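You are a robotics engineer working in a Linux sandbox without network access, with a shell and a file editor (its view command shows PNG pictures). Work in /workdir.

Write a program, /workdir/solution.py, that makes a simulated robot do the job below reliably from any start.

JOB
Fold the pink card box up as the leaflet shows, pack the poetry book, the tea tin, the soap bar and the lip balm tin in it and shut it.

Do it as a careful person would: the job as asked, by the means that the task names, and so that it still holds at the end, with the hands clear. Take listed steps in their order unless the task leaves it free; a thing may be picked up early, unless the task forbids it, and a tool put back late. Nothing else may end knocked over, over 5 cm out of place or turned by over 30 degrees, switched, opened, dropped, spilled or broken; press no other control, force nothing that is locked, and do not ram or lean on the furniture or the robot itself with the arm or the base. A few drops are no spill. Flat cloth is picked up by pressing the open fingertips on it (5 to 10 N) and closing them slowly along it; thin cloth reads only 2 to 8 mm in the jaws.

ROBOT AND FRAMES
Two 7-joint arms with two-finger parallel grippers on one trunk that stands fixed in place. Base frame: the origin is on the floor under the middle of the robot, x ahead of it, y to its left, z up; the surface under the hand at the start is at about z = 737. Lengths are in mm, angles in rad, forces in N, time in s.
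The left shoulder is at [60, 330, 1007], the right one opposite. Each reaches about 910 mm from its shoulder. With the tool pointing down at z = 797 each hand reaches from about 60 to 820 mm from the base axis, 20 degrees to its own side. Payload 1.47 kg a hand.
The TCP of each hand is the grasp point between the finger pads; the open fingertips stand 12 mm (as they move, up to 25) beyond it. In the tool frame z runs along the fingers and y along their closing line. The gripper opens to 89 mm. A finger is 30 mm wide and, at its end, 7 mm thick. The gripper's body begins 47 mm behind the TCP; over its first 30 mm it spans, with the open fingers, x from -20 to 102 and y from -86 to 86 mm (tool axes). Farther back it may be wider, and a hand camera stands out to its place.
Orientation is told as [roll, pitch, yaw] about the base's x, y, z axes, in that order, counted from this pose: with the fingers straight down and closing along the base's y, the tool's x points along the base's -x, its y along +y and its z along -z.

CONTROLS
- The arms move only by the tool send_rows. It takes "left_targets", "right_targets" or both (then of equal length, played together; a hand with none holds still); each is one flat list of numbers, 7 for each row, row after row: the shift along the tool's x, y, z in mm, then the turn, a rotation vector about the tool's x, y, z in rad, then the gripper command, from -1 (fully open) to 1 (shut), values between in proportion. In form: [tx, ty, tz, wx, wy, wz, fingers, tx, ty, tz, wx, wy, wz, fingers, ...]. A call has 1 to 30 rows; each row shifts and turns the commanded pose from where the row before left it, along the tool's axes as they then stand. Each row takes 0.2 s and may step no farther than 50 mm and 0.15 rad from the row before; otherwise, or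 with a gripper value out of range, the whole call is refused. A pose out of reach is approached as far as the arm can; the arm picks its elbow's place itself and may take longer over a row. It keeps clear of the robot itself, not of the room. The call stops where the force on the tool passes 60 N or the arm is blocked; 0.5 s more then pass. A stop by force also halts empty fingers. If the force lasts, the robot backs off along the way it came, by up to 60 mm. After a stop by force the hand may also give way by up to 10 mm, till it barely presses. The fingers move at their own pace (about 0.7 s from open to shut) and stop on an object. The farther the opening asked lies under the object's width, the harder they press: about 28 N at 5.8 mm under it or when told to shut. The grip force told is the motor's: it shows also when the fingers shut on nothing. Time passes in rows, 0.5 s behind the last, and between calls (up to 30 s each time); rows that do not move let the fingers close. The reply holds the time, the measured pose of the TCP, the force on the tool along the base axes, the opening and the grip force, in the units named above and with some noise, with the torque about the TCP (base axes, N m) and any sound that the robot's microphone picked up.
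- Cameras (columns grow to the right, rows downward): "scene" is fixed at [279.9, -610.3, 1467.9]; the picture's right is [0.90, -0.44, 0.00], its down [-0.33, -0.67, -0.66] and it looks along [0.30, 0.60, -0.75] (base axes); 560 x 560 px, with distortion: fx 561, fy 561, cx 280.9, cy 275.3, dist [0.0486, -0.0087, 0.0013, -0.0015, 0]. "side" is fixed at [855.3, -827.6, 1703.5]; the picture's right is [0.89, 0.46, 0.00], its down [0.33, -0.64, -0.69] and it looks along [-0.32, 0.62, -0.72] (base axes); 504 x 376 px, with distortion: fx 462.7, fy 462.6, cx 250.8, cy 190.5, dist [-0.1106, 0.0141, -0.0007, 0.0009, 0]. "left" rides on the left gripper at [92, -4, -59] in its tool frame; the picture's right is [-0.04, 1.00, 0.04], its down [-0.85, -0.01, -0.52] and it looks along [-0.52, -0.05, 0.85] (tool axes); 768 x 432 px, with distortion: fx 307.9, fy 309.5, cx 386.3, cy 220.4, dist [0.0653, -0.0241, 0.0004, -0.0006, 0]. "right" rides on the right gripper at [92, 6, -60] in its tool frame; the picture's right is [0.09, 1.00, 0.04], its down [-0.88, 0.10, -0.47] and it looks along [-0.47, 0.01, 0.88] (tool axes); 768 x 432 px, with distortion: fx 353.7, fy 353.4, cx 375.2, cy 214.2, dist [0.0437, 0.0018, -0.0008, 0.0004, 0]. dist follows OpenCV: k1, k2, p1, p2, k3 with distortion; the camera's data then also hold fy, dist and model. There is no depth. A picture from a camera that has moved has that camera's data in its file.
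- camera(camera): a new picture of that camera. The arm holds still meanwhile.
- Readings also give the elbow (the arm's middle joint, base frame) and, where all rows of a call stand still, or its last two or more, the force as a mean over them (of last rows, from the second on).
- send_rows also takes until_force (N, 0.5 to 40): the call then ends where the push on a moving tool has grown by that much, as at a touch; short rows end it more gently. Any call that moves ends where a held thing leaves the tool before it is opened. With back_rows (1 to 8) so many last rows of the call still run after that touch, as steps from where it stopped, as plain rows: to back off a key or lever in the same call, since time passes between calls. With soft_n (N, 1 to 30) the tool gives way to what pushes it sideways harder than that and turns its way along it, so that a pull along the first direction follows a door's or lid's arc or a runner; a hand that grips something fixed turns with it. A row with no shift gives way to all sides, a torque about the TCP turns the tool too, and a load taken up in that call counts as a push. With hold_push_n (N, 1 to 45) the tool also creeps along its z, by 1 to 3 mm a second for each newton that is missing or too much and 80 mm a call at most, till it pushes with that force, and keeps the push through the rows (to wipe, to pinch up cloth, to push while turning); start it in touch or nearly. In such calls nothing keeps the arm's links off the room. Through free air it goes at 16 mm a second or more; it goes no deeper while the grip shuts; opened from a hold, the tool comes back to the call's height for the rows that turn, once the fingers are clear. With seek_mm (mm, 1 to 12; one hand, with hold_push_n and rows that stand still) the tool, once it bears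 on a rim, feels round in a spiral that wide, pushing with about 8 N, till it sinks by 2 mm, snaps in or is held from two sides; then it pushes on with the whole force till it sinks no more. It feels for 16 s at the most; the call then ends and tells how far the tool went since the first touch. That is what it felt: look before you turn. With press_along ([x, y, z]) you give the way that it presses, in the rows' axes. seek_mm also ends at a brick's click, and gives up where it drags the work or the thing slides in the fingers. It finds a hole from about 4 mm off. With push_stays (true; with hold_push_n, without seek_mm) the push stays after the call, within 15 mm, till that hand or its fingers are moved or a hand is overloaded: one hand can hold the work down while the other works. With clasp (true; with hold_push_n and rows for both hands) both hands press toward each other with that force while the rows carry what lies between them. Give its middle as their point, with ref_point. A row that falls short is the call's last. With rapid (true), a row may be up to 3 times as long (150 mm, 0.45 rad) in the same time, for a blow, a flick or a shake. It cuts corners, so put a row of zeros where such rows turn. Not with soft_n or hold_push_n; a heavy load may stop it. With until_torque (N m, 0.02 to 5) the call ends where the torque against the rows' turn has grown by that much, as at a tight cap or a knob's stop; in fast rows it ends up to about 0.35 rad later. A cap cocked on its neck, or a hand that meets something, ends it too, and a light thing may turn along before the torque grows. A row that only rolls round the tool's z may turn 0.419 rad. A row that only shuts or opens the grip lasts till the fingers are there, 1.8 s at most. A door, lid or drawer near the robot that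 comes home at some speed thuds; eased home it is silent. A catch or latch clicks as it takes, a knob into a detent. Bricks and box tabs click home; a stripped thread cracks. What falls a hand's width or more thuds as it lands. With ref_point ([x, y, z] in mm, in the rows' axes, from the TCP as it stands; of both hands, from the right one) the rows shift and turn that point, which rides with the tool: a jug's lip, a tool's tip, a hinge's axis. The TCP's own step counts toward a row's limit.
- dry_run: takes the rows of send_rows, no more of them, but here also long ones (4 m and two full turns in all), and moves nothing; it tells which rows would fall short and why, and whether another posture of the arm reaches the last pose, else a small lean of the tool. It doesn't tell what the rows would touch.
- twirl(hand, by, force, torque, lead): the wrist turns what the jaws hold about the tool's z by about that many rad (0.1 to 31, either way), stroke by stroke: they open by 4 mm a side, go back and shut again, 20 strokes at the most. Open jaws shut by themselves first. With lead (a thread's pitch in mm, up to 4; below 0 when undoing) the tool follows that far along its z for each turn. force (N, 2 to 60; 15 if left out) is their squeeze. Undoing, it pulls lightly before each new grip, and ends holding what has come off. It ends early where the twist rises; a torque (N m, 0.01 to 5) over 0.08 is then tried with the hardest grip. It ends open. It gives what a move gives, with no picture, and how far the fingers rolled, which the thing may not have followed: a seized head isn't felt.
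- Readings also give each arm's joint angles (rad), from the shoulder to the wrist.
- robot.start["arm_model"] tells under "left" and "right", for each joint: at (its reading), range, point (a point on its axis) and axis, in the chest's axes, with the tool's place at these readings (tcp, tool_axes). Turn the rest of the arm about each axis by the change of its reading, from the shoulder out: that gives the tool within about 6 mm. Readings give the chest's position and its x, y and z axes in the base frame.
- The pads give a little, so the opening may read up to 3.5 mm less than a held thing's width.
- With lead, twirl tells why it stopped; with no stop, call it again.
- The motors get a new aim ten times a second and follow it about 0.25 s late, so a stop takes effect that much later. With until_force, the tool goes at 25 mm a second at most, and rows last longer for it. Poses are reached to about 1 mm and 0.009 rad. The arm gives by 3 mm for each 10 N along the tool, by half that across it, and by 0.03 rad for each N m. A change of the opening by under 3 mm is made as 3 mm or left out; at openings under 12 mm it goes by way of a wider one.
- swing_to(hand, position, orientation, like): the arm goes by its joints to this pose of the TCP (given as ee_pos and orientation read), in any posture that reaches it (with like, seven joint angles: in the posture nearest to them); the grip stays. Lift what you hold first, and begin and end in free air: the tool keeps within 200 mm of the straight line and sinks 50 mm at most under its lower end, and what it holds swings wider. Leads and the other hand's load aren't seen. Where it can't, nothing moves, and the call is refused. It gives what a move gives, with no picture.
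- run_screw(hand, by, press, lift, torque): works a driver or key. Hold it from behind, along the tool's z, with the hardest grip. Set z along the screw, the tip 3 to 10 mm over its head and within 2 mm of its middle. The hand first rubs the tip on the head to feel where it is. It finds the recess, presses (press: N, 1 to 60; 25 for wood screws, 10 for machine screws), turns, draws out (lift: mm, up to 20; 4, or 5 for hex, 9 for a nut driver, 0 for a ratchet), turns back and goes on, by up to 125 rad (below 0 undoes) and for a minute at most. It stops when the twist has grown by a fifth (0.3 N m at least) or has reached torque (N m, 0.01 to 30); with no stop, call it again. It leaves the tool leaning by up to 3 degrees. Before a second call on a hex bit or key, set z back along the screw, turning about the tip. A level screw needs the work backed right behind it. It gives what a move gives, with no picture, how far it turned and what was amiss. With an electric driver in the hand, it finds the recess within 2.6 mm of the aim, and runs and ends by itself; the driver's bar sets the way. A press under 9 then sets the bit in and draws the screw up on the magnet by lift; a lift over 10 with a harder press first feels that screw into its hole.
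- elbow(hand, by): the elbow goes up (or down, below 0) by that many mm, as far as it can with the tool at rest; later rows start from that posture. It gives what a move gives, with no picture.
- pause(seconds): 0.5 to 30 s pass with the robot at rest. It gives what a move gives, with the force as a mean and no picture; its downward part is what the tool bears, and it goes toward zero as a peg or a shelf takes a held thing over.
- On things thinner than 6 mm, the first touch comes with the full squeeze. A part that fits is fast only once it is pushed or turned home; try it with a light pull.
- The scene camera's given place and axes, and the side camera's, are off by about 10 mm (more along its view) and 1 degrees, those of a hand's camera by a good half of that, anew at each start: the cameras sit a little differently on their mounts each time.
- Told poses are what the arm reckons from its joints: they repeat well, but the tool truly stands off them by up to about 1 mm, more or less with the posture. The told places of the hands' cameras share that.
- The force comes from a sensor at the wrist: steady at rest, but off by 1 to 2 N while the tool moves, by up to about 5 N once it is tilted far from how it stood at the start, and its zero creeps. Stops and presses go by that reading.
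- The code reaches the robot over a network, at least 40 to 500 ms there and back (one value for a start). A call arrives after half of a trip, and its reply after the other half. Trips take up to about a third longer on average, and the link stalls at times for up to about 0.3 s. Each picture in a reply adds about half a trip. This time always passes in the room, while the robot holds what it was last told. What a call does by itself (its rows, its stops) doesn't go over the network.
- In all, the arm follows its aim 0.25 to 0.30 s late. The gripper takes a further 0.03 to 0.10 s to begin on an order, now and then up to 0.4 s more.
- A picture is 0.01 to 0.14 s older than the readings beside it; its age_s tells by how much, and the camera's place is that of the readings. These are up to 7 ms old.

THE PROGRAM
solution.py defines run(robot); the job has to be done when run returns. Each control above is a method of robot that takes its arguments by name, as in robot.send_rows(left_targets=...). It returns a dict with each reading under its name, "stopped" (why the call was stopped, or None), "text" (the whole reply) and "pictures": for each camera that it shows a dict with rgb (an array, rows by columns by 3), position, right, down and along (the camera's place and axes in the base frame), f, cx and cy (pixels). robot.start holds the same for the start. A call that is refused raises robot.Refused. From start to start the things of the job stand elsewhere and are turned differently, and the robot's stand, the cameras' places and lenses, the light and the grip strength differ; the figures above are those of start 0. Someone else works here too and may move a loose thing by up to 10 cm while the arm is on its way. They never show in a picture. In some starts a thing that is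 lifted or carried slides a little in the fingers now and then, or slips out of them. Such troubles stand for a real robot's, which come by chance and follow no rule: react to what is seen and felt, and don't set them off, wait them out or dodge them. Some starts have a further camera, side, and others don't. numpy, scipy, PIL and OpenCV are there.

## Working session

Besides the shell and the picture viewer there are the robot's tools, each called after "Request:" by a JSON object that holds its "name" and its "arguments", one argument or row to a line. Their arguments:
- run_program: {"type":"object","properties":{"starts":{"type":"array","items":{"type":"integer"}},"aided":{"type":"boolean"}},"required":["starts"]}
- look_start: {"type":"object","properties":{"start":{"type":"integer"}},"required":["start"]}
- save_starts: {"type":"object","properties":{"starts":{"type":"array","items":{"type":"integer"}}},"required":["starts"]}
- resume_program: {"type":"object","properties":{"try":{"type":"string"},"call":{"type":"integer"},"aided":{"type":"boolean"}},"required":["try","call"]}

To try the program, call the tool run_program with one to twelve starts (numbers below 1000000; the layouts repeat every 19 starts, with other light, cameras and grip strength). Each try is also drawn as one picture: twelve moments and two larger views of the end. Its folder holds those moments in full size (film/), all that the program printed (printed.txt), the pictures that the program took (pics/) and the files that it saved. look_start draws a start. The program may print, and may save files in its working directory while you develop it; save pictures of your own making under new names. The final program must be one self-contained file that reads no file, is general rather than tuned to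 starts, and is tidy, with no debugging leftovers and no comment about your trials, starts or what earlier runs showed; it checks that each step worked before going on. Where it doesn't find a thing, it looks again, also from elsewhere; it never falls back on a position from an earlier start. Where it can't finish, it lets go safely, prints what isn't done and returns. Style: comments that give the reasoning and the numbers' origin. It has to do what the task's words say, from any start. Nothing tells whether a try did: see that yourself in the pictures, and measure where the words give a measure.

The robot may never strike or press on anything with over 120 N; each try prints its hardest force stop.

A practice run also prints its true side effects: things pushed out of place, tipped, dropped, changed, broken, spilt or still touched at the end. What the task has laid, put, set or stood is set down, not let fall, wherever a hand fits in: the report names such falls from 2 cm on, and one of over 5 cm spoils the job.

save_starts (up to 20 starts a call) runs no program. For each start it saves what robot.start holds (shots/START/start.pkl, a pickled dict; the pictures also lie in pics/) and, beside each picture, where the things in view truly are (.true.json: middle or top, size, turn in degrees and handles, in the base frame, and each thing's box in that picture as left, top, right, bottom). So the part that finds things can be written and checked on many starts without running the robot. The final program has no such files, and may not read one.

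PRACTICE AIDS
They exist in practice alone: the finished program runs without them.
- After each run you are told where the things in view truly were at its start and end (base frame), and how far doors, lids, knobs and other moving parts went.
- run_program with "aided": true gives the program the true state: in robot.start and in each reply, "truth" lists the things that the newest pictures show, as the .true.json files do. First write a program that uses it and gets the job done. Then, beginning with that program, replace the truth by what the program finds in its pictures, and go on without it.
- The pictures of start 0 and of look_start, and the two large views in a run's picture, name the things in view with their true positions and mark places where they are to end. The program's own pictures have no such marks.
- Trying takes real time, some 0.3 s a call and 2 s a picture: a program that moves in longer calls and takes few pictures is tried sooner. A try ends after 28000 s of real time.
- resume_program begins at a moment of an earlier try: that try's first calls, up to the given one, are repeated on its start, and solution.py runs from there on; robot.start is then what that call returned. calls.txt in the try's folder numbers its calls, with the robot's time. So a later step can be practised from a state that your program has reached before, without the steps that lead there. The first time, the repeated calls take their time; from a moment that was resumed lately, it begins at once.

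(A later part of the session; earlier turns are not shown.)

View /workdir/runs/068_start2016/film.png

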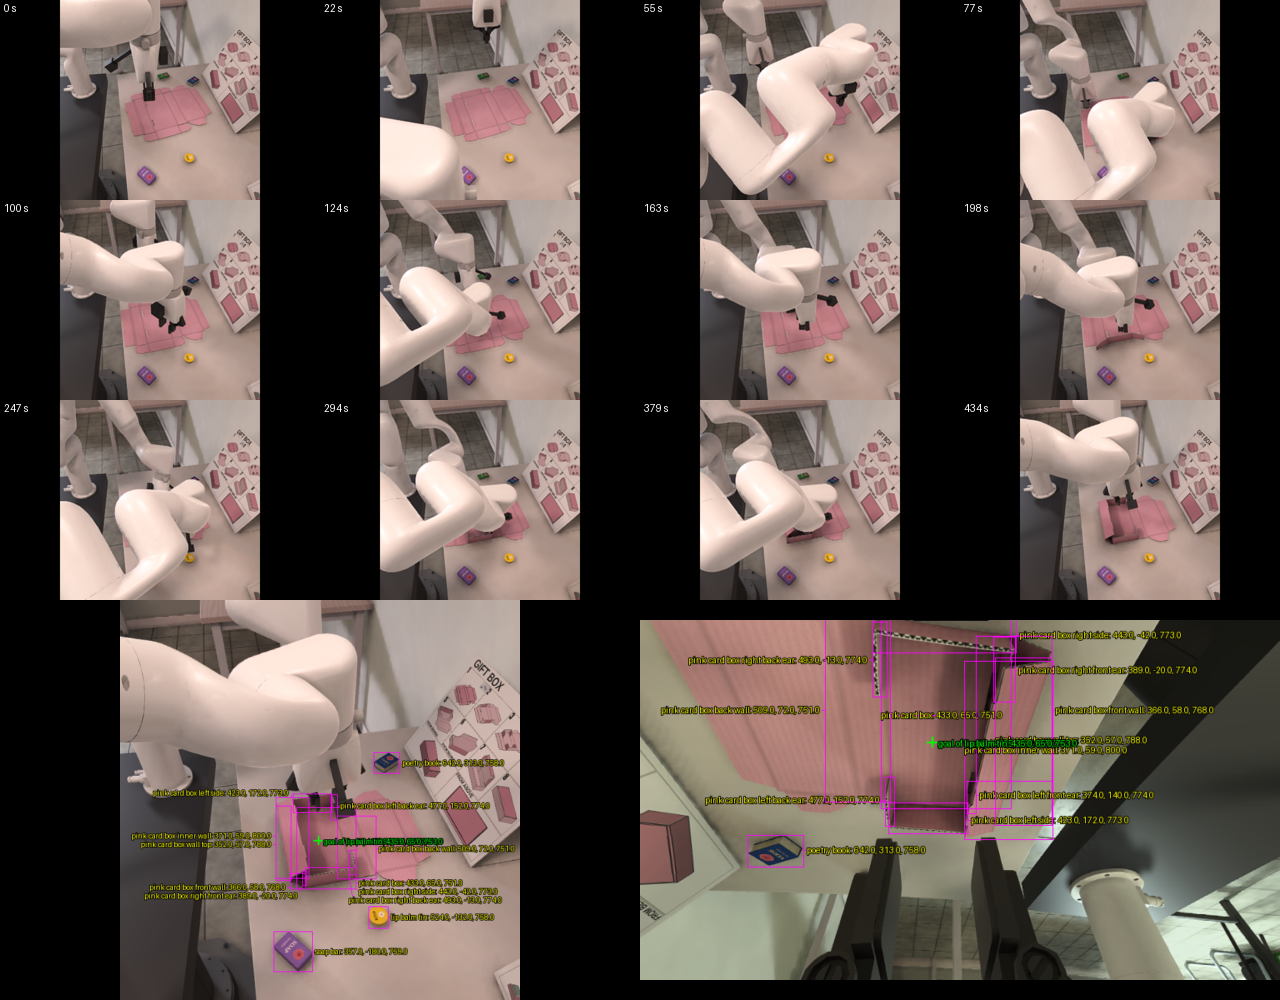

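```bash
cd /workdir; tail -75 runs/068_start2016/calls.txt | tr '\n' ';'; ls runs/068_start2016/pics/*.png | xargs -n1 basename | tail -14 | tr '\n' ' '
```

```text
118 266.9 s send_rows;119 271.0 s send_rows;120 272.8 s elbow;121 274.2 s send_rows;122 276.9 s send_rows;123 279.6 s send_rows;124 279.8 s camera;125 281.9 s send_rows;126 283.2 s send_rows;127 289.9 s send_rows;128 293.6 s pause;129 296.8 s send_rows;130 298.5 s send_rows;131 298.7 s camera;132 300.9 s send_rows;133 302.2 s send_rows;134 309.1 s send_rows;135 312.7 s pause;136 315.9 s send_rows;137 317.6 s send_rows;138 317.8 s camera;139 318.4 s camera;140 321.4 s send_rows;141 322.5 s pause;142 323.7 s send_rows;143 325.2 s send_rows;144 328.9 s send_rows;145 334.9 s send_rows;146 336.4 s send_rows;147 337.5 s send_rows;148 340.6 s send_rows;149 346.4 s send_rows;150 348.8 s send_rows;151 350.8 s send_rows;152 351.9 s send_rows;153 356.1 s send_rows;154 359.3 s send_rows;155 361.9 s pause;156 364.7 s send_rows;157 366.5 s send_rows;158 367.6 s pause;159 368.8 s send_rows;160 368.9 s camera;161 371.6 s send_rows;162 373.1 s elbow;163 374.5 s send_rows;164 379.0 s send_rows;165 385.0 s send_rows;166 386.1 s send_rows;167 388.2 s send_rows;168 389.8 s send_rows;169 391.1 s send_rows;170 394.4 s send_rows;171 396.2 s send_rows;172 400.5 s send_rows;173 401.6 s send_rows;174 402.9 s send_rows;175 404.3 s send_rows;176 406.0 s send_rows;177 410.4 s send_rows;178 412.1 s send_rows;179 413.7 s send_rows;180 415.2 s send_rows;181 416.4 s send_rows;182 419.3 s send_rows;183 420.9 s send_rows;184 422.6 s send_rows;185 424.1 s send_rows;186 425.2 s pause;187 426.5 s send_rows;188 427.6 s pause;189 428.9 s send_rows;190 430.1 s pause;191 432.1 s send_rows;192 433.8 s send_rows;085_left.png 086_left.png 095_right.png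 111_right.png 112_right.png 125_right.png 135_right.png 144_right.png 145_right.png 154_left.png 162_left.png 170_left.png 171_left.png 194_left.png 
```

```bash
cd /workdir && cmp solution.py dev/solution_068.py && wc -l src/*.py solution.py && ls runs/068_start2010 runs/068_start2010/pics | head -120
```

```text
    13 src/00_head.py
   267 src/10_motion.py
    81 src/20_shape.py
   312 src/30_vision.py
   256 src/35_bench.py
   360 src/40_fold.py
   223 src/50_carry.py
   151 src/60_place.py
    85 src/70_run.py
  1697 solution.py
  3445 total
runs/068_start2010:
calls.txt
film
film.png
pics
printed.txt
solution.py

runs/068_start2010/pics:
000_left.json
000_left.png
000_right.json
000_right.png
000_scene.json
000_scene.png
000_side.json
000_side.png
002_left.json
002_left.png
003_right.json
003_right.png
006_left.json
006_left.png
007_right.json
007_right.png
009_left.json
009_left.png
011_right.json
011_right.png
031_left.json
031_left.png
046_left.json
046_left.png
047_right.json
047_right.png
059_left.json
059_left.png
061_right.json
061_right.png
065_left.json
065_left.png
066_right.json
066_right.png
072_left.json
072_left.png
073_right.json
073_right.png
076_left.json
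076_left.png
077_right.json
077_right.png
086_left.json
086_left.png
103_left.json
103_left.png
104_left.json
104_left.png
115_right.json
115_right.png
131_right.json
131_right.png
132_right.json
132_right.png
140_right.json
140_right.png
148_right.json
148_right.png
156_right.json
156_right.png
157_right.json
157_right.png
165_left.json
165_left.png
175_left.json
175_left.png
183_left.json
183_left.png
184_left.json
184_left.png
201_left.json
201_left.png
234_left.json
234_left.png
235_right.json
235_right.png
242_left.json
242_left.png
255_left.json
255_left.png
264_right.json
264_right.png
276_right.json
276_right.png
284_left.json
284_left.png
296_left.json
296_left.png
309_left.json
309_left.png
324_left.json
324_left.png
325_right.json
325_right.png
331_right.json
331_right.png
342_right.json
342_right.png
348_left.json
348_left.png
349_right.json
349_right.png
353_right.json
353_right.png
366_right.json
366_right.png
369_left.json
369_left.png
370_right.json
370_right.png
375_left.json
```

```bash
cd /workdir && cat src/40_fold.py
```

```text
# ----------------------------------------------------------------------------
# Folding: one hand pins the blank to the table, the other one bends a panel
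# ----------------------------------------------------------------------------

def pad_poses(bench, crease, out, heading):
    """Poses for a finger's pad that faces a crease from the direction `out`."""
    def pose(reach, h, lean=8):
        tip = [*(crease + reach * unit(out)), h]
        return bench.box.pose(tip, heading, lean * unit(out), PAD_OPENING, unit(out))
    return pose


def prise(bench, hand, pad, out, length, stiff, angle=50):
    """Bend up a panel that lies flat, so that a finger gets under it afterwards.

    No finger fits under flat card. So the pad's lower edge pushes on the card's
    edge, toward the crease, and takes it up by friction. `stiff` is the force
    that bends the panel; with a friction of 0.4 to 0.9, the push has to be up to three
    times that. Bent by 50 degrees, the panel stays up by about 20.
    """
    arms, seen, pin = bench.arms, bench.box, bench.pins[OTHER[hand]]
    way, up = np.array([*unit(out), 0]), np.array([0, 0, 1])
    arc = np.array([2, 4, 6, 9, 12, 16, 22, *range(30, angle + 1, 10)])
    radial = np.outer(cosd(arc), way) + np.outer(sind(arc), up)
    rising = np.outer(-sind(arc), way) + np.outer(cosd(arc), up)
    skim = 5  # the force with which the finger is to bear on the table as it comes in
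    for push, down in (stiff + 8, 5), (stiff + 11, 5), (stiff + 14, 8), (stiff + 14, 5):
        # The pin holds by friction on both faces of the card, 0.4 together at the least.
        # Past about 45 N, its arm gives so far that it counts as blocked.
        bench.pins[OTHER[hand]] = pin[0], np.clip(push / .36, pin[1], 41)
        bench.box = seen
        bench.fly({hand: pad(length + 7, 12)})
        unloaded = arms.force(hand)
        bench.work(hand, [pad(length + 7, 0), pad(length, 0), pad(length, 0)],
                   [skim * up, skim * up + 2 * way, max(skim, down) * up + push * way],
                   step=3, settle=1)
        dbg.show(bench, 'in', hand)  #D
        # The pad now tells where the edge is, better than the camera did.
        outward, felt = seen.axes @ way, arms.measured(hand)
        off = (felt.pos - pad(length, 0).pos) @ outward + (felt.width - PAD_OPENING) / 2
        dbg.log('   off', round(off, 1))  #D
        bench.box = shifted(seen, np.clip(off, -4, 1) * outward)
        bench.work(hand, [pad(length * cosd(a), 1 + length * sind(a)) for a in arc],
                   push * radial - stiff * np.minimum(arc / 16, 1)[:, None] * rising,
                   step=2.5, settle=1)
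        dbg.show(bench, 'lifted', hand)  #D
        held = np.linalg.norm(arms.force(hand) - unloaded) > .7 * stiff
        bench.pins[OTHER[hand]] = pin
        bench.work(hand, pad(length + 4, length * sind(angle)), step=8)
        if held:
            return
        if off > 0:  # the pad may have caught on the table's own edge
            skim = -3
        elif off < -4:  # it has passed over the card
            skim = min(skim + 7, 16)
    raise Unfinished('a panel does not come up from the table')


def fold_panel(bench, hand, pad, out, length, stiff, angle):
    """Push a raised panel over to `angle` and keep it there till the crease has set."""
    def at(a):
        # The pad bears on the panel's edge with 9 mm to spare, later on its face.
        lean = np.interp(a, [15, 50, 90, 140], [8, 14, 14, 0])
        edge = length * unit(a) + CARD / 2 * np.array([sind(a), 1 - cosd(a)])
        reach, h = edge - 9 * unit(max(a, 90 - lean))
        return pad(reach, max(h, 3), lean)

    arc = np.linspace(15, angle, 12)
    loads = [stiff * np.array([*(sind(a) * unit(out)), max(-cosd(a), 0)]) for a in arc]
    bench.fly({hand: pad(length + 4, .7 * length)})
    bench.work(hand, pad(length + 4, 3), step=5)
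    bench.work(hand, [at(a) for a in arc], loads, step=6)
    bench.arms.wait(6)
    dbg.show(bench, 'over', hand)  #D
    back = [at(a) for a in np.linspace(angle, angle / 2, 4)]
    bench.work(hand, back + [pad(.8 * length, 70)], step=12)
    bench.withdraw(hands=[hand])


def fold_side(bench, hand):
    """Card springs back by 40 % of its bend, so a side goes far over to stay upright."""
    k, out = SIGN[hand], OUTWARD[hand]
    pad = pad_poses(bench, (k * SIDE_U, 0), out, 90)
    bench.pin(OTHER[hand], (-55 * k, 0), 90, (-12 * k, 0), lambda: pad(WALL + 7, 160))
    if bench.bends.get(hand + ' side', 0) < 15:
        prise(bench, hand, pad, out, WALL, 2.7)
    fold_panel(bench, hand, pad, out, WALL, 2.7, 158)
    # On the way over, its ears meet the card below and get bent outward.
    bench.stand_back([hand])
    bench.locate({hand + ' side': 88, hand + ' front ear': -25, hand + ' back ear': -25})


def fold_ears(bench, hand):
    """Sweep both ears of a side inward with the shut fingers, and as far over.

    The hand leans back and pushes low down: higher up it would lever the side
    inward, and the ear's tip would dip into the slot in the floor.
    """
    k = SIGN[hand]

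    def at(end, a, up=0):
        # The fingers, 30 by 26 mm, just touch the ear 10 mm from its tip.
        clear = 15 * abs(cosd(a)) + 13 * abs(sind(a)) + CARD / 2
        u, v = (46 if end < 0 else 40.5) * unit(90 + a) + clear * unit(a)
        tip = [k * (SIDE_U + u), end * (EAR_V + v), np.interp(a, [45, 115, 158], [6, 11, 7]) + up]
        return bench.box.pose(tip, OUTWARD[hand], (-3 * k, 9 * end))

    def sweep(end, name):
        """False if the ear has caught, as the whole box then turns instead."""
        bench.pin(OTHER[hand], (-42 * k, 12), 90, (-18 * k, 15), lambda: at(-1, -58, 150))
        place = bench.box
        bench.fly({hand: at(end, -58, 64)})
        bench.work(hand, at(end, -58, 8), step=20)
        bench.work(hand, [at(end, a) for a in np.linspace(-55, 158, 15)], step=8)
        bench.arms.wait(3)
        dbg.show(bench, 'ear', hand)  #D
        bench.work(hand, [at(end, a) for a in (135, 110, 90, 72)] + [at(end, 72, 60)], step=14)
        bench.fly({hand: bench.box.pose([120 * k, 0, 160], OUTWARD[hand])})
        bench.locate({name: 87})
        return bench.lies_at(place)

    for end, name in (-1, hand + ' front ear'), (1, hand + ' back ear'):
        if not any(sweep(end, name) for _ in range(3)):
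            raise Unfinished(f'the {name} catches on the way in')


def fold_front_wall(bench, hand):
    """Raise the front wall, with the inner wall still standing on top of it."""
    k = SIGN[hand]
    pad = pad_poses(bench, (18 * k, -WALL_V), 270, OUTWARD[hand])
    bench.pin(OTHER[hand], (-42 * k, 12), 90, (-18 * k, 15), lambda: pad(100, 160))
    bench.fly({hand: pad(100, 80)})
    # Friction first kinks the strip at its double crease, 47 mm from the edge;
    # the push is nearly in line with the pin, so the blank does not turn.
    if bench.bends.get('front wall', 0) < 10 and bench.bends.get('wall top', 0) < 10:
        prise(bench, hand, pad_poses(bench, (-20 * k, -99), 270, OUTWARD[hand]), 270, 47, 4.5, 60)
    bench.work(hand, [pad(100, 25), pad(100, 10)], step=12)
    bench.work(hand, pad(100, 3), step=4)
    bench.work(hand, [pad(*p) for p in ((84, 3), (80, 13), (76, 25), (69, 38), (58, 52))], step=5)
    bench.work(hand, [pad(*p, 10) for p in ((38, 65), (15, 74), (-8, 76), (-19, 75))], step=8)
    bench.arms.wait(2)
    dbg.show(bench, 'step4', hand)  #D
    bench.work(hand, [pad(10, 74, 10), pad(40, 66, 15), pad(60, 66, 15), pad(60, 100, 15)], step=15)
    bench.fly({hand: bench.box.pose([120 * k, -40, 160], OUTWARD[hand])})


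def roll_inner_wall(bench, hand):
    """Roll the inner wall over the ears and keep it down by pinning the floor before it."""
    k = SIGN[hand]

    def at(wall, bend, press=5, beyond=0):
        """The fingers on the inner wall, `bend` degrees on from a front wall at `wall`."""
        slope = wall + bend - 90
        lean = np.interp(slope, [-40, 0, 110, 170], [-30, -15, -15, 5])
        along, normal = unit(90 - slope), unit(180 - slope)
        corners = np.array([(7, 0), (-7, 0), (-13, 7), (13, 7)]) @ turn([0, 0, lean])[:2, :2]
        point = (np.array([-WALL_V, CARD / 2]) + WALL * unit(180 - wall)
                 + 7 * unit(180 - wall - min(.7 * bend, 90))
                 + (np.interp(slope, [0, 45, 90, 180], [24, 31, 33, 36]) + beyond) * along
                 + (CARD / 2 + max(-corners @ normal)) * normal)
        give = press * normal * ([1.3, .5] if press > 0 else 1)
        return bench.box.pose([22 * k, *(point - give)], OUTWARD[hand], (0, lean))

    bench.pin(OTHER[hand], (-42 * k, 12), 90, (-18 * k, 15),
              lambda: bench.box.pose([120 * k, -40, 160], OUTWARD[hand]))
    bench.fly({hand: raised(at(50, 22, -20, 45), 25)})
    bench.work(hand, [at(50, 22, -20, 45), at(50, 22, -20)])
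    bench.work(hand, [at(*p) for p in ((50, 22, 0), (62, 26, 1), (76, 32, 2), (84, 40, 3),
                                       (85, 50))], step=6)
    bench.work(hand, [at(*p) for p in ((85, 65), (85, 80), (85, 95), (86, 110), (87, 125),
                                       (88, 140), (89, 155), (90, 166))], step=3)
    dbg.show(bench, 'rolled', hand)  #D
    bench.press(hand, (22 * k, -23), OUTWARD[hand], (8 * k, 0), 20)
    for _ in range(3):
        if not bench.arms.clicked:
            latch_inner_wall(bench, (OTHER[hand], hand))
    bench.stand_back()


def on_front_wall(bench, hand, width, h, outside):
    """The pose for jaws astride the front wall, with the front finger's pad at v = `outside`."""
    k, middle = SIGN[hand], outside + max(width, 10) / 2
    return bench.box.pose([60 * k, middle, h], OUTWARD[hand], (14 * k, 0), width)


def latch_inner_wall(bench, hands):
    """Pinch the double wall flat, which runs the tabs over their slots, and press them home.

    The hands take turns, so that one of them always keeps the wall from springing open.
    """
    arms = bench.arms

    def flat():
        return arms.measured(hands[0]).width < 3.5 * CARD  # wall, ear and inner wall

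    for hand in hands:
        at = partial(on_front_wall, bench, hand)
        bench.withdraw(70, [hand])
        bench.fly({hand: at(50, 75, -68)})
        bench.work(hand, at(50, 15, -68), step=12)
        closing = [at(width, 9, -58) for width in (36, 28, 22, 16, 10, 0)]
        bench.work(hand, [at(50, 9, -68)] + closing, step=3, settle=3)
        dbg.show(bench, f"pinch g{arms.reply[hand + '_grasp_force']}", hand)  #D
    # The tabs scrape over the floor so hard that it may take both grippers some seconds.
    for _ in range(6):
        if not flat():
            arms.wait(3)
            dbg.show(bench, 'CREEP', hands[0])  #D
    if not flat():
        raise Unfinished('the inner wall does not lie against the front wall')
    middles = {hand: bench.box.local(arms.tip(hand))[1] for hand in hands}  # of the double wall
    arms.move({hand: on_front_wall(bench, hand, 28, 9, v - 14) for hand, v in middles.items()},
              settle=3)
    for hand, v in middles.items():
        at, k = partial(on_front_wall, bench, hand), SIGN[hand]
        bench.work(hand, at(28, 62, v - 14), step=14)
        if not (arms.clicked and bench.pins):
            bench.work(hand, at(0, 62, v - 3), settle=3)
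            bench.press(hand, (60 * k, v + 3), OUTWARD[hand], (14 * k, 0), 32, WALL + CARD)


def side_grip(bench, hand, tilt, width, off=0):
    """The pose for gripping a side wall with the tray tipped up about its back crease."""
    front, up = np.array([38, 22.5]) + off * unit(48)
    v, h = front * unit(180 - tilt) + up * unit(90 - tilt)
    return bench.box.pose([SIGN[hand] * SIDE_U, WALL_V + v, CARD / 2 + h], 90,
                          (0, min(tilt, 88) - 42), width)


def grip_side(bench, hand, tilt):
    bench.fly({hand: side_grip(bench, hand, tilt, 34, 80)})
    bench.work(hand, side_grip(bench, hand, tilt, 34), step=14)
    bench.work(hand, side_grip(bench, hand, tilt, 0), settle=3)
    dbg.show(bench, 'grip', hand)  #D
    if not 1 < bench.arms.measured(hand).width < 2 * CARD:
        raise Unfinished('the side wall is not between the fingers')


def release_side(bench, hand, tilt):
    bench.work(hand, side_grip(bench, hand, tilt, 30), settle=3)
    bench.work(hand, side_grip(bench, hand, tilt, 30, 85), step=20)


def fold_back_wall(bench, hand):
    """Fold the back crease by tipping the tray up while the lid stays on the table.

    The crease springs back to about 45 degrees, where the box rests on its lid.
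    That leaves the lid's wings and flap flat, to be folded like the sides.
    """
    k = SIGN[hand]
    bench.pin(OTHER[hand], (-50 * k, WING_V), 90, (-12 * k, 9),
              lambda: bench.box.pose([150 * k, 40, 160]))
    grip_side(bench, hand, 0)
    arc = [*range(10, 90, 10), 87, 92]
    bench.work(hand, [side_grip(bench, hand, a, 0) for a in arc],
               [[0, *7 * unit(210 - a)] for a in arc], step=5, spin=3, settle=1)
    dbg.show(bench, 'up', hand)  #D
    bench.arms.wait(6)
    bench.work(hand, [side_grip(bench, hand, a, 0) for a in (80, 65, 50)], step=5, spin=4)
    release_side(bench, hand, 50)
    bench.fly({hand: bench.box.pose([160 * k, 60, 160], 90 - 45 * k)})


def fold_wing(bench, hand):
    k, out = SIGN[hand], OUTWARD[hand]
    pad = pad_poses(bench, (k * WING_U, WING_V), out, 90)
    bench.pin(OTHER[hand], (-42 * k, 145), 90 + 25 * k, (-18 * k, 0), lambda: pad(WING + 7, 160))
    if bench.bends.get(hand + ' wing', 0) < 15:
        prise(bench, hand, pad, out, WING, 3)
    fold_panel(bench, hand, pad, out, WING, 3.5, 155)


def fold_flap(bench, hand):
    """Bend the flap just past square: its springing against the front wall keeps the lid shut."""
    k = SIGN[hand]
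    middle, aside = (pad_poses(bench, (u * k, FLAP_V), 90, OUTWARD[hand]) for u in (10, 55))
    bench.pin(OTHER[hand], (-42 * k, 145), 90 + 25 * k, (-18 * k, 0), lambda: aside(0, 160))
    bench.fly({hand: middle(FLAP + 7, 70)})
    if bench.bends.get('flap', 0) < 15:
        prise(bench, hand, middle, 90, FLAP, 5.5)
    fold_panel(bench, hand, aside, 90, FLAP, 4.5, 104)


def tip_tray_down(bench, hand):
    """Tip the box from its lid back onto its floor."""
    k, tilt = SIGN[hand], bench.bends['tray']
    bench.withdraw()
    bench.fly({OTHER[hand]: bench.box.pose([-220 * k, 40, 200], OUTWARD[OTHER[hand]])})
    grip_side(bench, hand, tilt)
    bench.work(hand, [side_grip(bench, hand, a, 0) for a in np.linspace(tilt, 0, 4)],
               step=5, spin=4, settle=1)
    release_side(bench, hand, 0)
    bench.stand_back()


def shut_lid(bench, hand):
    """One hand brings the lid over, while the other holds the tray and then tucks the flap in."""
    k, front, box = SIGN[hand], OTHER[hand], bench.box
    hinge = np.array([WALL_V, WALL + CARD / 2])

    def behind(wall, below, off=0):
        """The fingers' front edge on the lid's top corner, `below` their tips."""
        v, h = (FLAP_V - WALL_V) * unit(wall) + [WALL_V + 17 + off, CARD / 2] - below * unit(80)
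        return box.pose([30 * k, v, h], 90, (0, 10))

    def on_lid(slope, reach, lean):
        """The tips' front edge on the lid, `reach` from its hinge, with the back wall upright."""
        v, h = hinge + reach * unit(180 - slope) + CARD / 2 * unit(90 - slope) + 15 * unit(-lean)
        return box.pose([30 * k, v, h], 90, (0, lean))

    def in_front(v, h, lean=8):
        return box.pose([-20 * k, v, h], 270, (0, -lean))

    def on_flap(slope, bend, off=0):
        """The tips' rear edge on the flap. It slides up the flap, so friction bears the lid."""
        way = 180 - slope + bend
        return in_front(*(hinge + LID * unit(180 - slope) + (CARD / 2 + off) * unit(way - 90)
                          + np.interp(bend, [55, 105], [28, 22]) * unit(way) - 15 * unit(8)))

    wall = bench.bends['back wall']
    bench.withdraw(200)
    bench.fly({hand: box.pose([100 * k, -30, 200]), front: box.pose([-150 * k, -60, 150], 270)})
    bench.fly({hand: behind(wall, -60, 15), front: in_front(-66, 90, 21)})
    bench.press(front, (-20 * k, -66), 270, (0, -21), 28, WALL + CARD - 9.3)
    bench.work(hand, behind(wall, 35, 15), step=20)
    bench.work(hand, [behind(*p) for p in ((wall, 35), (60, 30), (80, 26), (98, 24))], step=10)
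    dbg.show(bench, 'up', *HANDS)  #D
    way = (75, 72, 12), (66, 52, 16), (57, 34, 20), (48, 22, 25), (36, 22, 25)
    bench.work(hand, [on_lid(*p) for p in way],
               [[0, *130 / reach * unit(115 - slope)] for slope, reach, _ in way], step=5, settle=1)
    # Pressed flat on the lid near its hinge, the fingertips pin the box and set the lid's slope.
    bench.work(hand, on_lid(30, 22, 30), [0, 1, 20], step=4, settle=1)
    dbg.show(bench, 'pinned', hand)  #D
    # Pressed so steeply, the box would shoot forward: the front hand stays before it as a stop.
    touch, _ = bench.pins.pop(front)
    bench.pins[hand] = on_lid(30, 22, 30), 20
    down = [in_front(*p, 21) for p in ((-74, 38), (-73, 32), (-70, 25))]
    bench.work(front, [touch] + down, step=4)
    bench.pins[hand] = on_lid(19, 22, 19), 20
    bench.work(front, in_front(-70, 13, 21), spin=3, settle=1)
    dbg.show(bench, 'stop', *HANDS)  #D
    bench.work(front, [in_front(-110, 20, 15), on_flap(19, 52, 18)], step=12, settle=1)
    dbg.show(bench, 'free', *HANDS)  #D
    for slope, bend in (20, 58), (23, 74), (25, 90), (24, 109), (21, 109), (18, 107), (15, 105):
        if bench.arms.force(hand)[2] < 8:
            raise Unfinished('the box has slipped from under the hand on its lid')
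        bench.pins[hand] = on_lid(slope, 22, slope), 20
        load = np.interp(bend, [55, 105], [0, 6]) * unit(90 - slope + bend)
        bench.work(front, on_flap(slope, bend), [0, *load], step=4, settle=1)
        if slope not in (21, 18): dbg.show(bench, f'{slope}', *HANDS)  #D
    bench.pins[hand] = on_lid(10, 22, 10), 25
    bench.work(front, on_flap(15, 105, 15), step=6)
    dbg.show(bench, 'off', *HANDS)  #D
    over_flap, lean = (-75 * k, -39), (-15 * k, -6)
    bench.work(front, [in_front(-72, 85), box.pose([*over_flap, 85], 270, lean)], step=20)
    bench.press(front, over_flap, 270, lean, 12, WALL)
    bench.arms.wait(10)
    bench.stand_back()
```

```bash
cd /workdir && cat src/70_run.py && cat runs/068_start2016/printed.txt && sed -n 135,200p runs/068_start2016/calls.txt
```

```text
# ----------------------------------------------------------------------------
# The job
# ----------------------------------------------------------------------------

def let_go(bench):
    """Open a hand that grips card, set a gift down where it is, and lift the hands clear."""
    arms = bench.arms
    for hand in HANDS:
        width = arms.measured(hand).width
        if hand not in bench.pins and width > arms.aim[hand].width + 1:
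            if width > 25 and arms.aim[hand].width == 0:
                lower(bench, hand, raised(arms.aim[hand], -bench.table.local(arms.tip(hand))[2]))
            arms.move({hand: arms.aim[hand]._replace(width=max(width + 8, 30))}, settle=3)
    bench.withdraw(160)


def crease(bench, fold, hand, bends, slack=17):
    """Do a step of the leaflet till its creases fall short of these angles by `slack` at most."""
    ways = {name: np.sign(angle - bench.bends.get(name, 0)) for name, angle in bends.items()}
    for _ in range(3):
        clear_away(bench, patch_of(bench.box.base(FOLDING_ROOM)))
        bench.straighten_arms()
        try:
            fold(bench, hand)
            trouble = None
        except Unfinished as error:
            trouble = error
            dbg.log('TROUBLE', error)  #D
            let_go(bench)
            bench.stand_back()
        # The outline hardly shows how the inner wall stands, but its tabs are heard.
        if fold is roll_inner_wall and bench.arms.clicked:
            bench.bends = bench.bends | bends
        bench.locate(bends)
        wrong = [name for name in bends if ways[name] * (bends[name] - bench.bends[name]) > slack]
        if fold is roll_inner_wall and not bench.arms.clicked:
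            wrong = ['inner wall']
        if not wrong:
            return
        dbg.log('WRONG', wrong)  #D
    raise trouble or Unfinished(f'the {wrong[0]} does not stay folded')


def steps(lead):
    """The leaflet's steps, with the angles at which the creases come to rest."""
    other = OTHER[lead]
    for hand in lead, other:
        yield f'fold the {hand} side up', crease, fold_side, hand, {hand + ' side': 88}
    for hand in other, lead:
        yield (f'fold the {hand} ears in', crease, fold_ears, hand,
               {hand + ' front ear': 87, hand + ' back ear': 87})
    yield ('fold the front wall up', crease, fold_front_wall, lead,
           {'front wall': 46, 'wall top': 16, 'inner wall': 6})
    yield ('roll the inner wall in', crease, roll_inner_wall, lead,
           {'front wall': 89, 'wall top': 91, 'inner wall': 88})
    yield 'fold the back wall up', crease, fold_back_wall, lead, {'tray': 46}
    for hand in other, lead:
        yield f'fold the {hand} wing', crease, fold_wing, hand, {hand + ' wing': 90}
    yield 'fold the flap', crease, fold_flap, lead, {'flap': 59}
    yield 'set the box on its floor', crease, tip_tray_down, lead, {'tray': 0, 'back wall': 44}
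    for name in GIFTS:
        yield f'pack the {name}', pack, name
    yield 'shut the lid', crease, shut_lid, lead, {'back wall': 88, 'lid': 92, 'flap': 88}, 11


def run(robot):
    robot = dbg.wrap(robot)  #D
    bench = Bench(robot)
    to_do = list(steps('right'))
    try:
        bench.survey()
        to_do = list(steps(lead=lay_out(bench)))
        while to_do:
            _, step, *arguments = to_do[0]
            dbg.mark(bench, _)  #D
            step(bench, *arguments)
            del to_do[0]
        print('The box is folded, packed and shut.')
    except (Unfinished, robot.Refused) as error:
        print(f'Gave up, as {error}. Not done: ' + ', '.join(what for what, *_ in to_do))
        with suppress(Unfinished, robot.Refused):
            let_go(bench)
    dbg.state()  #D
Gave up, as a hand does not reach its place. Not done: roll the inner wall in, fold the back wall up, fold the right wing, fold the left wing, fold the flap, set the box on its floor, pack the soap bar, pack the tea tin, pack the poetry book, pack the lip balm tin, shut the lid
135 312.7 s pause
136 315.9 s send_rows
137 317.6 s send_rows
138 317.8 s camera
139 318.4 s camera
140 321.4 s send_rows
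141 322.5 s pause
142 323.7 s send_rows
143 325.2 s send_rows
144 328.9 s send_rows
145 334.9 s send_rows
146 336.4 s send_rows
147 337.5 s send_rows
148 340.6 s send_rows
149 346.4 s send_rows
150 348.8 s send_rows
151 350.8 s send_rows
152 351.9 s send_rows
153 356.1 s send_rows
154 359.3 s send_rows
155 361.9 s pause
156 364.7 s send_rows
157 366.5 s send_rows
158 367.6 s pause
159 368.8 s send_rows
160 368.9 s camera
161 371.6 s send_rows
162 373.1 s elbow
163 374.5 s send_rows
164 379.0 s send_rows
165 385.0 s send_rows
166 386.1 s send_rows
167 388.2 s send_rows
168 389.8 s send_rows
169 391.1 s send_rows
170 394.4 s send_rows
171 396.2 s send_rows
172 400.5 s send_rows
173 401.6 s send_rows
174 402.9 s send_rows
175 404.3 s send_rows
176 406.0 s send_rows
177 410.4 s send_rows
178 412.1 s send_rows
179 413.7 s send_rows
180 415.2 s send_rows
181 416.4 s send_rows
182 419.3 s send_rows
183 420.9 s send_rows
184 422.6 s send_rows
185 424.1 s send_rows
186 425.2 s pause
187 426.5 s send_rows
188 427.6 s pause
189 428.9 s send_rows
190 430.1 s pause
191 432.1 s send_rows
192 433.8 s send_rows
```

```bash
cd /workdir && cat src/10_motion.py
```

```text
# ----------------------------------------------------------------------------
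# Geometry and motion
# ----------------------------------------------------------------------------

HANDS = ('left', 'right')
OPEN = 88.7                          # widest opening of a gripper
TOOL_DOWN = np.diag([-1., 1., -1.])  # the tool's axes at orientation [0, 0, 0]
SHOULDER = {'left': np.array([60, 330, 1007]), 'right': np.array([60, -330, 1007])}
# From the arm model: the wrist's centre lies 247 mm behind the TCP and 76 mm off the
# tool's axis, and 636 mm from the shoulder with the arm stretched.
WRIST_BACK, WRIST_ASIDE, STRETCHED = 247, 76, 636
EASY_POSTURE = np.array([.3, -.3, 0, 2.1, 0, 1.3, .3])  # joint angles: elbow up and tool down
# The arm is a spring. Besides the give that is told for the tool, each joint gives
# (rad for each N m, fitted to the gap between commanded and measured poses under load).
JOINT_GIVE = np.array([.6, 1, 1.4, 1.25, 2.2, 1.5, 0]) * 1e-3

Pose = namedtuple('Pose', 'pos rot width')


class Unfinished(Exception):
    """A step could not be made to work."""


def sind(deg):
    return np.sin(np.radians(deg))


def cosd(deg):
    return np.cos(np.radians(deg))


def wrap(deg, period=360):
    return (deg + period / 2) % period - period / 2


def unit(deg):
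    return np.array([cosd(deg), sind(deg)])


def bearing(vec):
    return np.degrees(np.arctan2(vec[1], vec[0]))


def turn(vec_deg):
    return Rotation.from_rotvec(np.radians(vec_deg)).as_matrix()


def tip_length(width):
    """Fingertips beyond the TCP: they swing on 55 mm links, 12 mm open to 25 mm shut."""
    return np.sqrt(55 ** 2 - (width / 2 - 8.9) ** 2) - 30.04


def raised(pose, by):
    return pose._replace(pos=pose.pos + [0, 0, by])


def spare_reach(hand, pose):
    x, y, z = (SHOULDER[hand] - pose.pos) @ pose.rot
    return STRETCHED - np.hypot(np.hypot(x, y) - WRIST_ASIDE, z + WRIST_BACK)


def within_reach(hand, pose):
    """The pose, drawn toward the shoulder if the arm would be nearly stretched."""
    lacking = max(8 - spare_reach(hand, pose), 0)
    homeward = unit(bearing(SHOULDER[hand] - pose.pos))
    return pose._replace(pos=pose.pos + [*lacking * homeward, 0])


class Frame:
    """Axes (u, v, h) on the table top: u at `yaw` degrees, h upward."""

    def __init__(self, origin, yaw):
        self.origin = np.array(origin, float)
        self.yaw = float(wrap(yaw))
        self.axes = turn([0, 0, yaw])

    def base(self, local):
        return self.origin + np.asarray(local, float) @ self.axes.T

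    def local(self, point):
        return (np.asarray(point, float) - self.origin) @ self.axes

    def pose(self, tip, heading=90, lean=(0, 0), width=0, pad=None):
        """The tool pose that puts the fingertips at `tip`.

        heading: where the hand's camera stands out to, in degrees from u.
        lean: degrees by which the hand's top leans toward u and toward v.
        pad: if given, `tip` means the inner edge of the finger on that side.
        """
        rot = turn([-lean[1], lean[0], 0]) @ turn([0, 0, heading - 180]) @ TOOL_DOWN
        side = 0 if pad is None else np.sign(rot[:2, 1] @ pad) * width / 2
        tcp = np.asarray(tip, float) - rot @ [0, side, tip_length(width)]
        return Pose(self.base(tcp), self.axes @ rot, width)


class Arms:
    """Moves the hands through absolute poses.

    Rows are relative to the commanded pose, which is never told, so it is kept
    here and set from the readings after a stop and whenever a hand is free.
    """

    def __init__(self, robot):
        self.robot = robot
        self.reply = robot.start
        self.model = robot.start.get('arm_model')
        self.model = self.model or dbg.model  #D
        if 'left_ee_pos' not in self.reply: self.reply = robot.pause(seconds=.5)  #D
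        self.bias = dict.fromkeys(HANDS, 0)  # how much higher a hand stands than it reads
        self.aim = {hand: self.measured(hand) for hand in HANDS}
        self.clicked = False  # whether the box's tabs have been heard to go home

    def measured(self, hand):
        rot = Rotation.from_euler('xyz', self.reply[hand + '_orientation']).as_matrix()
        pos = np.add(self.reply[hand + '_ee_pos'], [0, 0, self.bias[hand]])
        return Pose(pos, rot @ TOOL_DOWN, self.reply[hand + '_width'])

    def tip(self, hand):
        pos, rot, width = self.measured(hand)
        return pos + rot[:, 2] * tip_length(width)

    def force(self, hand):
        return np.array(self.reply[hand + '_ft_force'], float)

    def resync(self, hand):
        self.aim[hand] = self.measured(hand)._replace(width=self.aim[hand].width)

    def miss(self, hand, pose):
        """How far the hand is from `pose`, in mm; a turn counts at a 100 mm radius."""
        now = self.measured(hand)
        angle = Rotation.from_matrix(now.rot.T @ pose.rot).magnitude()
        return max(np.linalg.norm(now.pos - pose.pos), 100 * angle)

    def _jacobian(self, hand):
        """Shift (m) and turn of the TCP for a turn of each joint, as the arm stands."""
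        model = self.model[hand]
        tcp = self.measured(hand).pos - self.reply['chest position']
        angles = np.subtract(self.reply[hand + '_joint angles'], model['at'])
        rot, shift, columns = np.eye(3), np.zeros(3), []
        for axis, point, angle in zip(model['axis'], model['point'], angles):
            axis, point = rot @ axis, rot @ point + shift
            columns.append([*np.cross(axis, tcp - point) / 1000, *axis])
            spin = turn(axis * np.degrees(angle))
            rot, shift = spin @ rot, spin @ (shift - point) + point
        return np.transpose(columns)

    def braced(self, hand, pose, force):
        """The pose to command so that the hand stands at `pose` with `force` on its tips."""
        along = pose.rot[:, 2]
        torque = np.cross(along * tip_length(pose.width), force) / 1000
        jacobian = self._jacobian(hand)
        give = jacobian @ (JOINT_GIVE * (jacobian.T @ [*force, *torque]))
        shift = 1000 * give[:3] + .18 * force + .08 * along * (along @ force)
        twist = give[3:] + .03 * torque
        return Pose(pose.pos - shift, turn(-np.degrees(twist)) @ pose.rot, pose.width)

    def wait(self, seconds):
        self.reply = self.robot.pause(seconds=seconds)
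        self.clicked |= 'click' in self.reply['text']

    def settle(self, hands):
        """Let free hands come to rest, and reckon on from where they then are."""
        self.wait(.5)
        for hand in hands:
            self.resync(hand)

    def _sample(self, paths, step, spin):
        """Cut the paths into rows, so that the hands reach their waypoints together."""
        paths = {hand: [path] if isinstance(path, Pose) else list(path)
                 for hand, path in paths.items()}
        chains = {hand: [self.aim[hand]] for hand in paths}
        for k in range(max(map(len, paths.values()))):
            legs, count = {}, 1
            for hand, path in paths.items():
                a, b = chains[hand][-1], path[min(k, len(path) - 1)]
                swing = Rotation.from_matrix(a.rot.T @ b.rot).as_rotvec(degrees=True)
                legs[hand] = a, b, swing
                count = max(count, np.linalg.norm(b.pos - a.pos) / step,
                            np.linalg.norm(swing) / spin)
            shares = np.linspace(0, 1, int(np.ceil(count)) + 1)[1:]
            for hand, (a, b, swing) in legs.items():
                chains[hand] += [Pose(a.pos + f * (b.pos - a.pos), a.rot @ turn(f * swing), b.width)
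                                 for f in shares]
        return {hand: chain[1:] for hand, chain in chains.items()}

    def _rows(self, hand, poses):
        rows, a = [], self.aim[hand]
        for b in poses:
            rows += [*(a.rot.T @ (b.pos - a.pos)),
                     *Rotation.from_matrix(a.rot.T @ b.rot).as_rotvec(),
                     1 - 2 * np.clip(b.width / OPEN, 0, 1)]
            a = b
        return [float(x) for x in rows]

    def move(self, paths, step=40, spin=7.5, settle=0, **options):
        """Go through {hand: poses} at `step` mm and `spin` degrees a row; False if stopped."""
        chains = {hand: chain + chain[-1:] * settle
                  for hand, chain in self._sample(paths, step, spin).items()}
        for first in range(0, len(next(iter(chains.values()))), 30):
            part = {hand: chain[first:first + 30] for hand, chain in chains.items()}
            targets = {hand + '_targets': self._rows(hand, poses) for hand, poses in part.items()}
            self.reply = self.robot.send_rows(**targets, **options)
            self.clicked |= 'click' in self.reply['text']
            for hand, poses in part.items():
                self.aim[hand] = poses[-1]
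            if self.reply['stopped']:
                for hand in HANDS:
                    self.resync(hand)
                return False
            if 'out of reach' in self.reply['text']:
                for hand in part:
                    self.resync(hand)
                return False
        return True

    def _swing(self, hand, goal):
        """Waypoints to `goal` that roll the way round that joint 7 has room for."""
        pos, rot, _ = self.aim[hand]
        sign = 1 if hand == 'left' else -1
        axis = np.cross(rot[:, 2], goal.rot[:, 2])
        sine = max(np.linalg.norm(axis), 1e-9)
        tilt = axis / sine * np.degrees(np.arctan2(sine, rot[:, 2] @ goal.rot[:, 2]))
        roll = Rotation.from_matrix((turn(tilt) @ rot).T @ goal.rot).as_rotvec(degrees=True)[2]

        def azimuth(p, r):
            return bearing(p - WRIST_BACK * r[:, 2] - SHOULDER[hand])

        joint = (np.degrees(self.reply[hand + '_joint angles'][6])
                 - sign * (azimuth(goal.pos, goal.rot) - azimuth(pos, rot)))
        roll = min((roll, roll + 360, roll - 360), key=lambda a: abs(joint - sign * a))
        return [Pose(pos + f * (goal.pos - pos), turn(f * tilt) @ rot @ turn([0, 0, f * roll]),
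                     goal.width) for f in (.25, .5, .75, 1)]

    def _raise_elbow(self, hand):
        """Left to itself, the elbow sags aside till it meets the trunk or joint 7 runs out."""
        pos, rot, _ = self.measured(hand)
        aside = unit(bearing(pos - WRIST_BACK * rot[:, 2] - SHOULDER[hand]) + 90)
        if abs((self.reply[hand + '_elbow'] - SHOULDER[hand])[:2] @ aside) > 130:
            dbg.elbow(self, hand, aside)  #D
            self.reply = self.robot.elbow(hand=hand, by=250)
            dbg.elbow(self, hand, aside)  #D

    def twisted(self, hand):
        """Whether shoulder or wrist have flipped over, which costs the arm much of its reach."""
        return np.abs(self.reply[hand + '_joint angles'] - EASY_POSTURE)[:6].max() > 1.75

    def untwist(self, hand):
        pos, rot, _ = self.measured(hand)
        orientation = Rotation.from_matrix(rot @ TOOL_DOWN).as_euler('xyz')
        self.reply = self.robot.swing_to(hand=hand, like=EASY_POSTURE.tolist(),
                                         position=pos.tolist(), orientation=orientation.tolist())
        self.resync(hand)

    def fly(self, goals, step=40):
        """Go through free air to {hand: pose}; False if a hand does not get there."""
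        for allowed in 1.5, 2, 3:
            self.move({hand: self._swing(hand, goal) if self.miss(hand, goal) > 100 else goal
                       for hand, goal in goals.items()}, step, settle=1)
            for hand in goals:
                self._raise_elbow(hand)
            goals = {hand: goal for hand, goal in goals.items() if self.miss(hand, goal) > allowed}
            if not goals:
                return True
            dbg.log('  fly miss', {h: round(float(self.miss(h, g)), 1) for h, g in goals.items()})  #D
            self.settle(goals)
        return False
```

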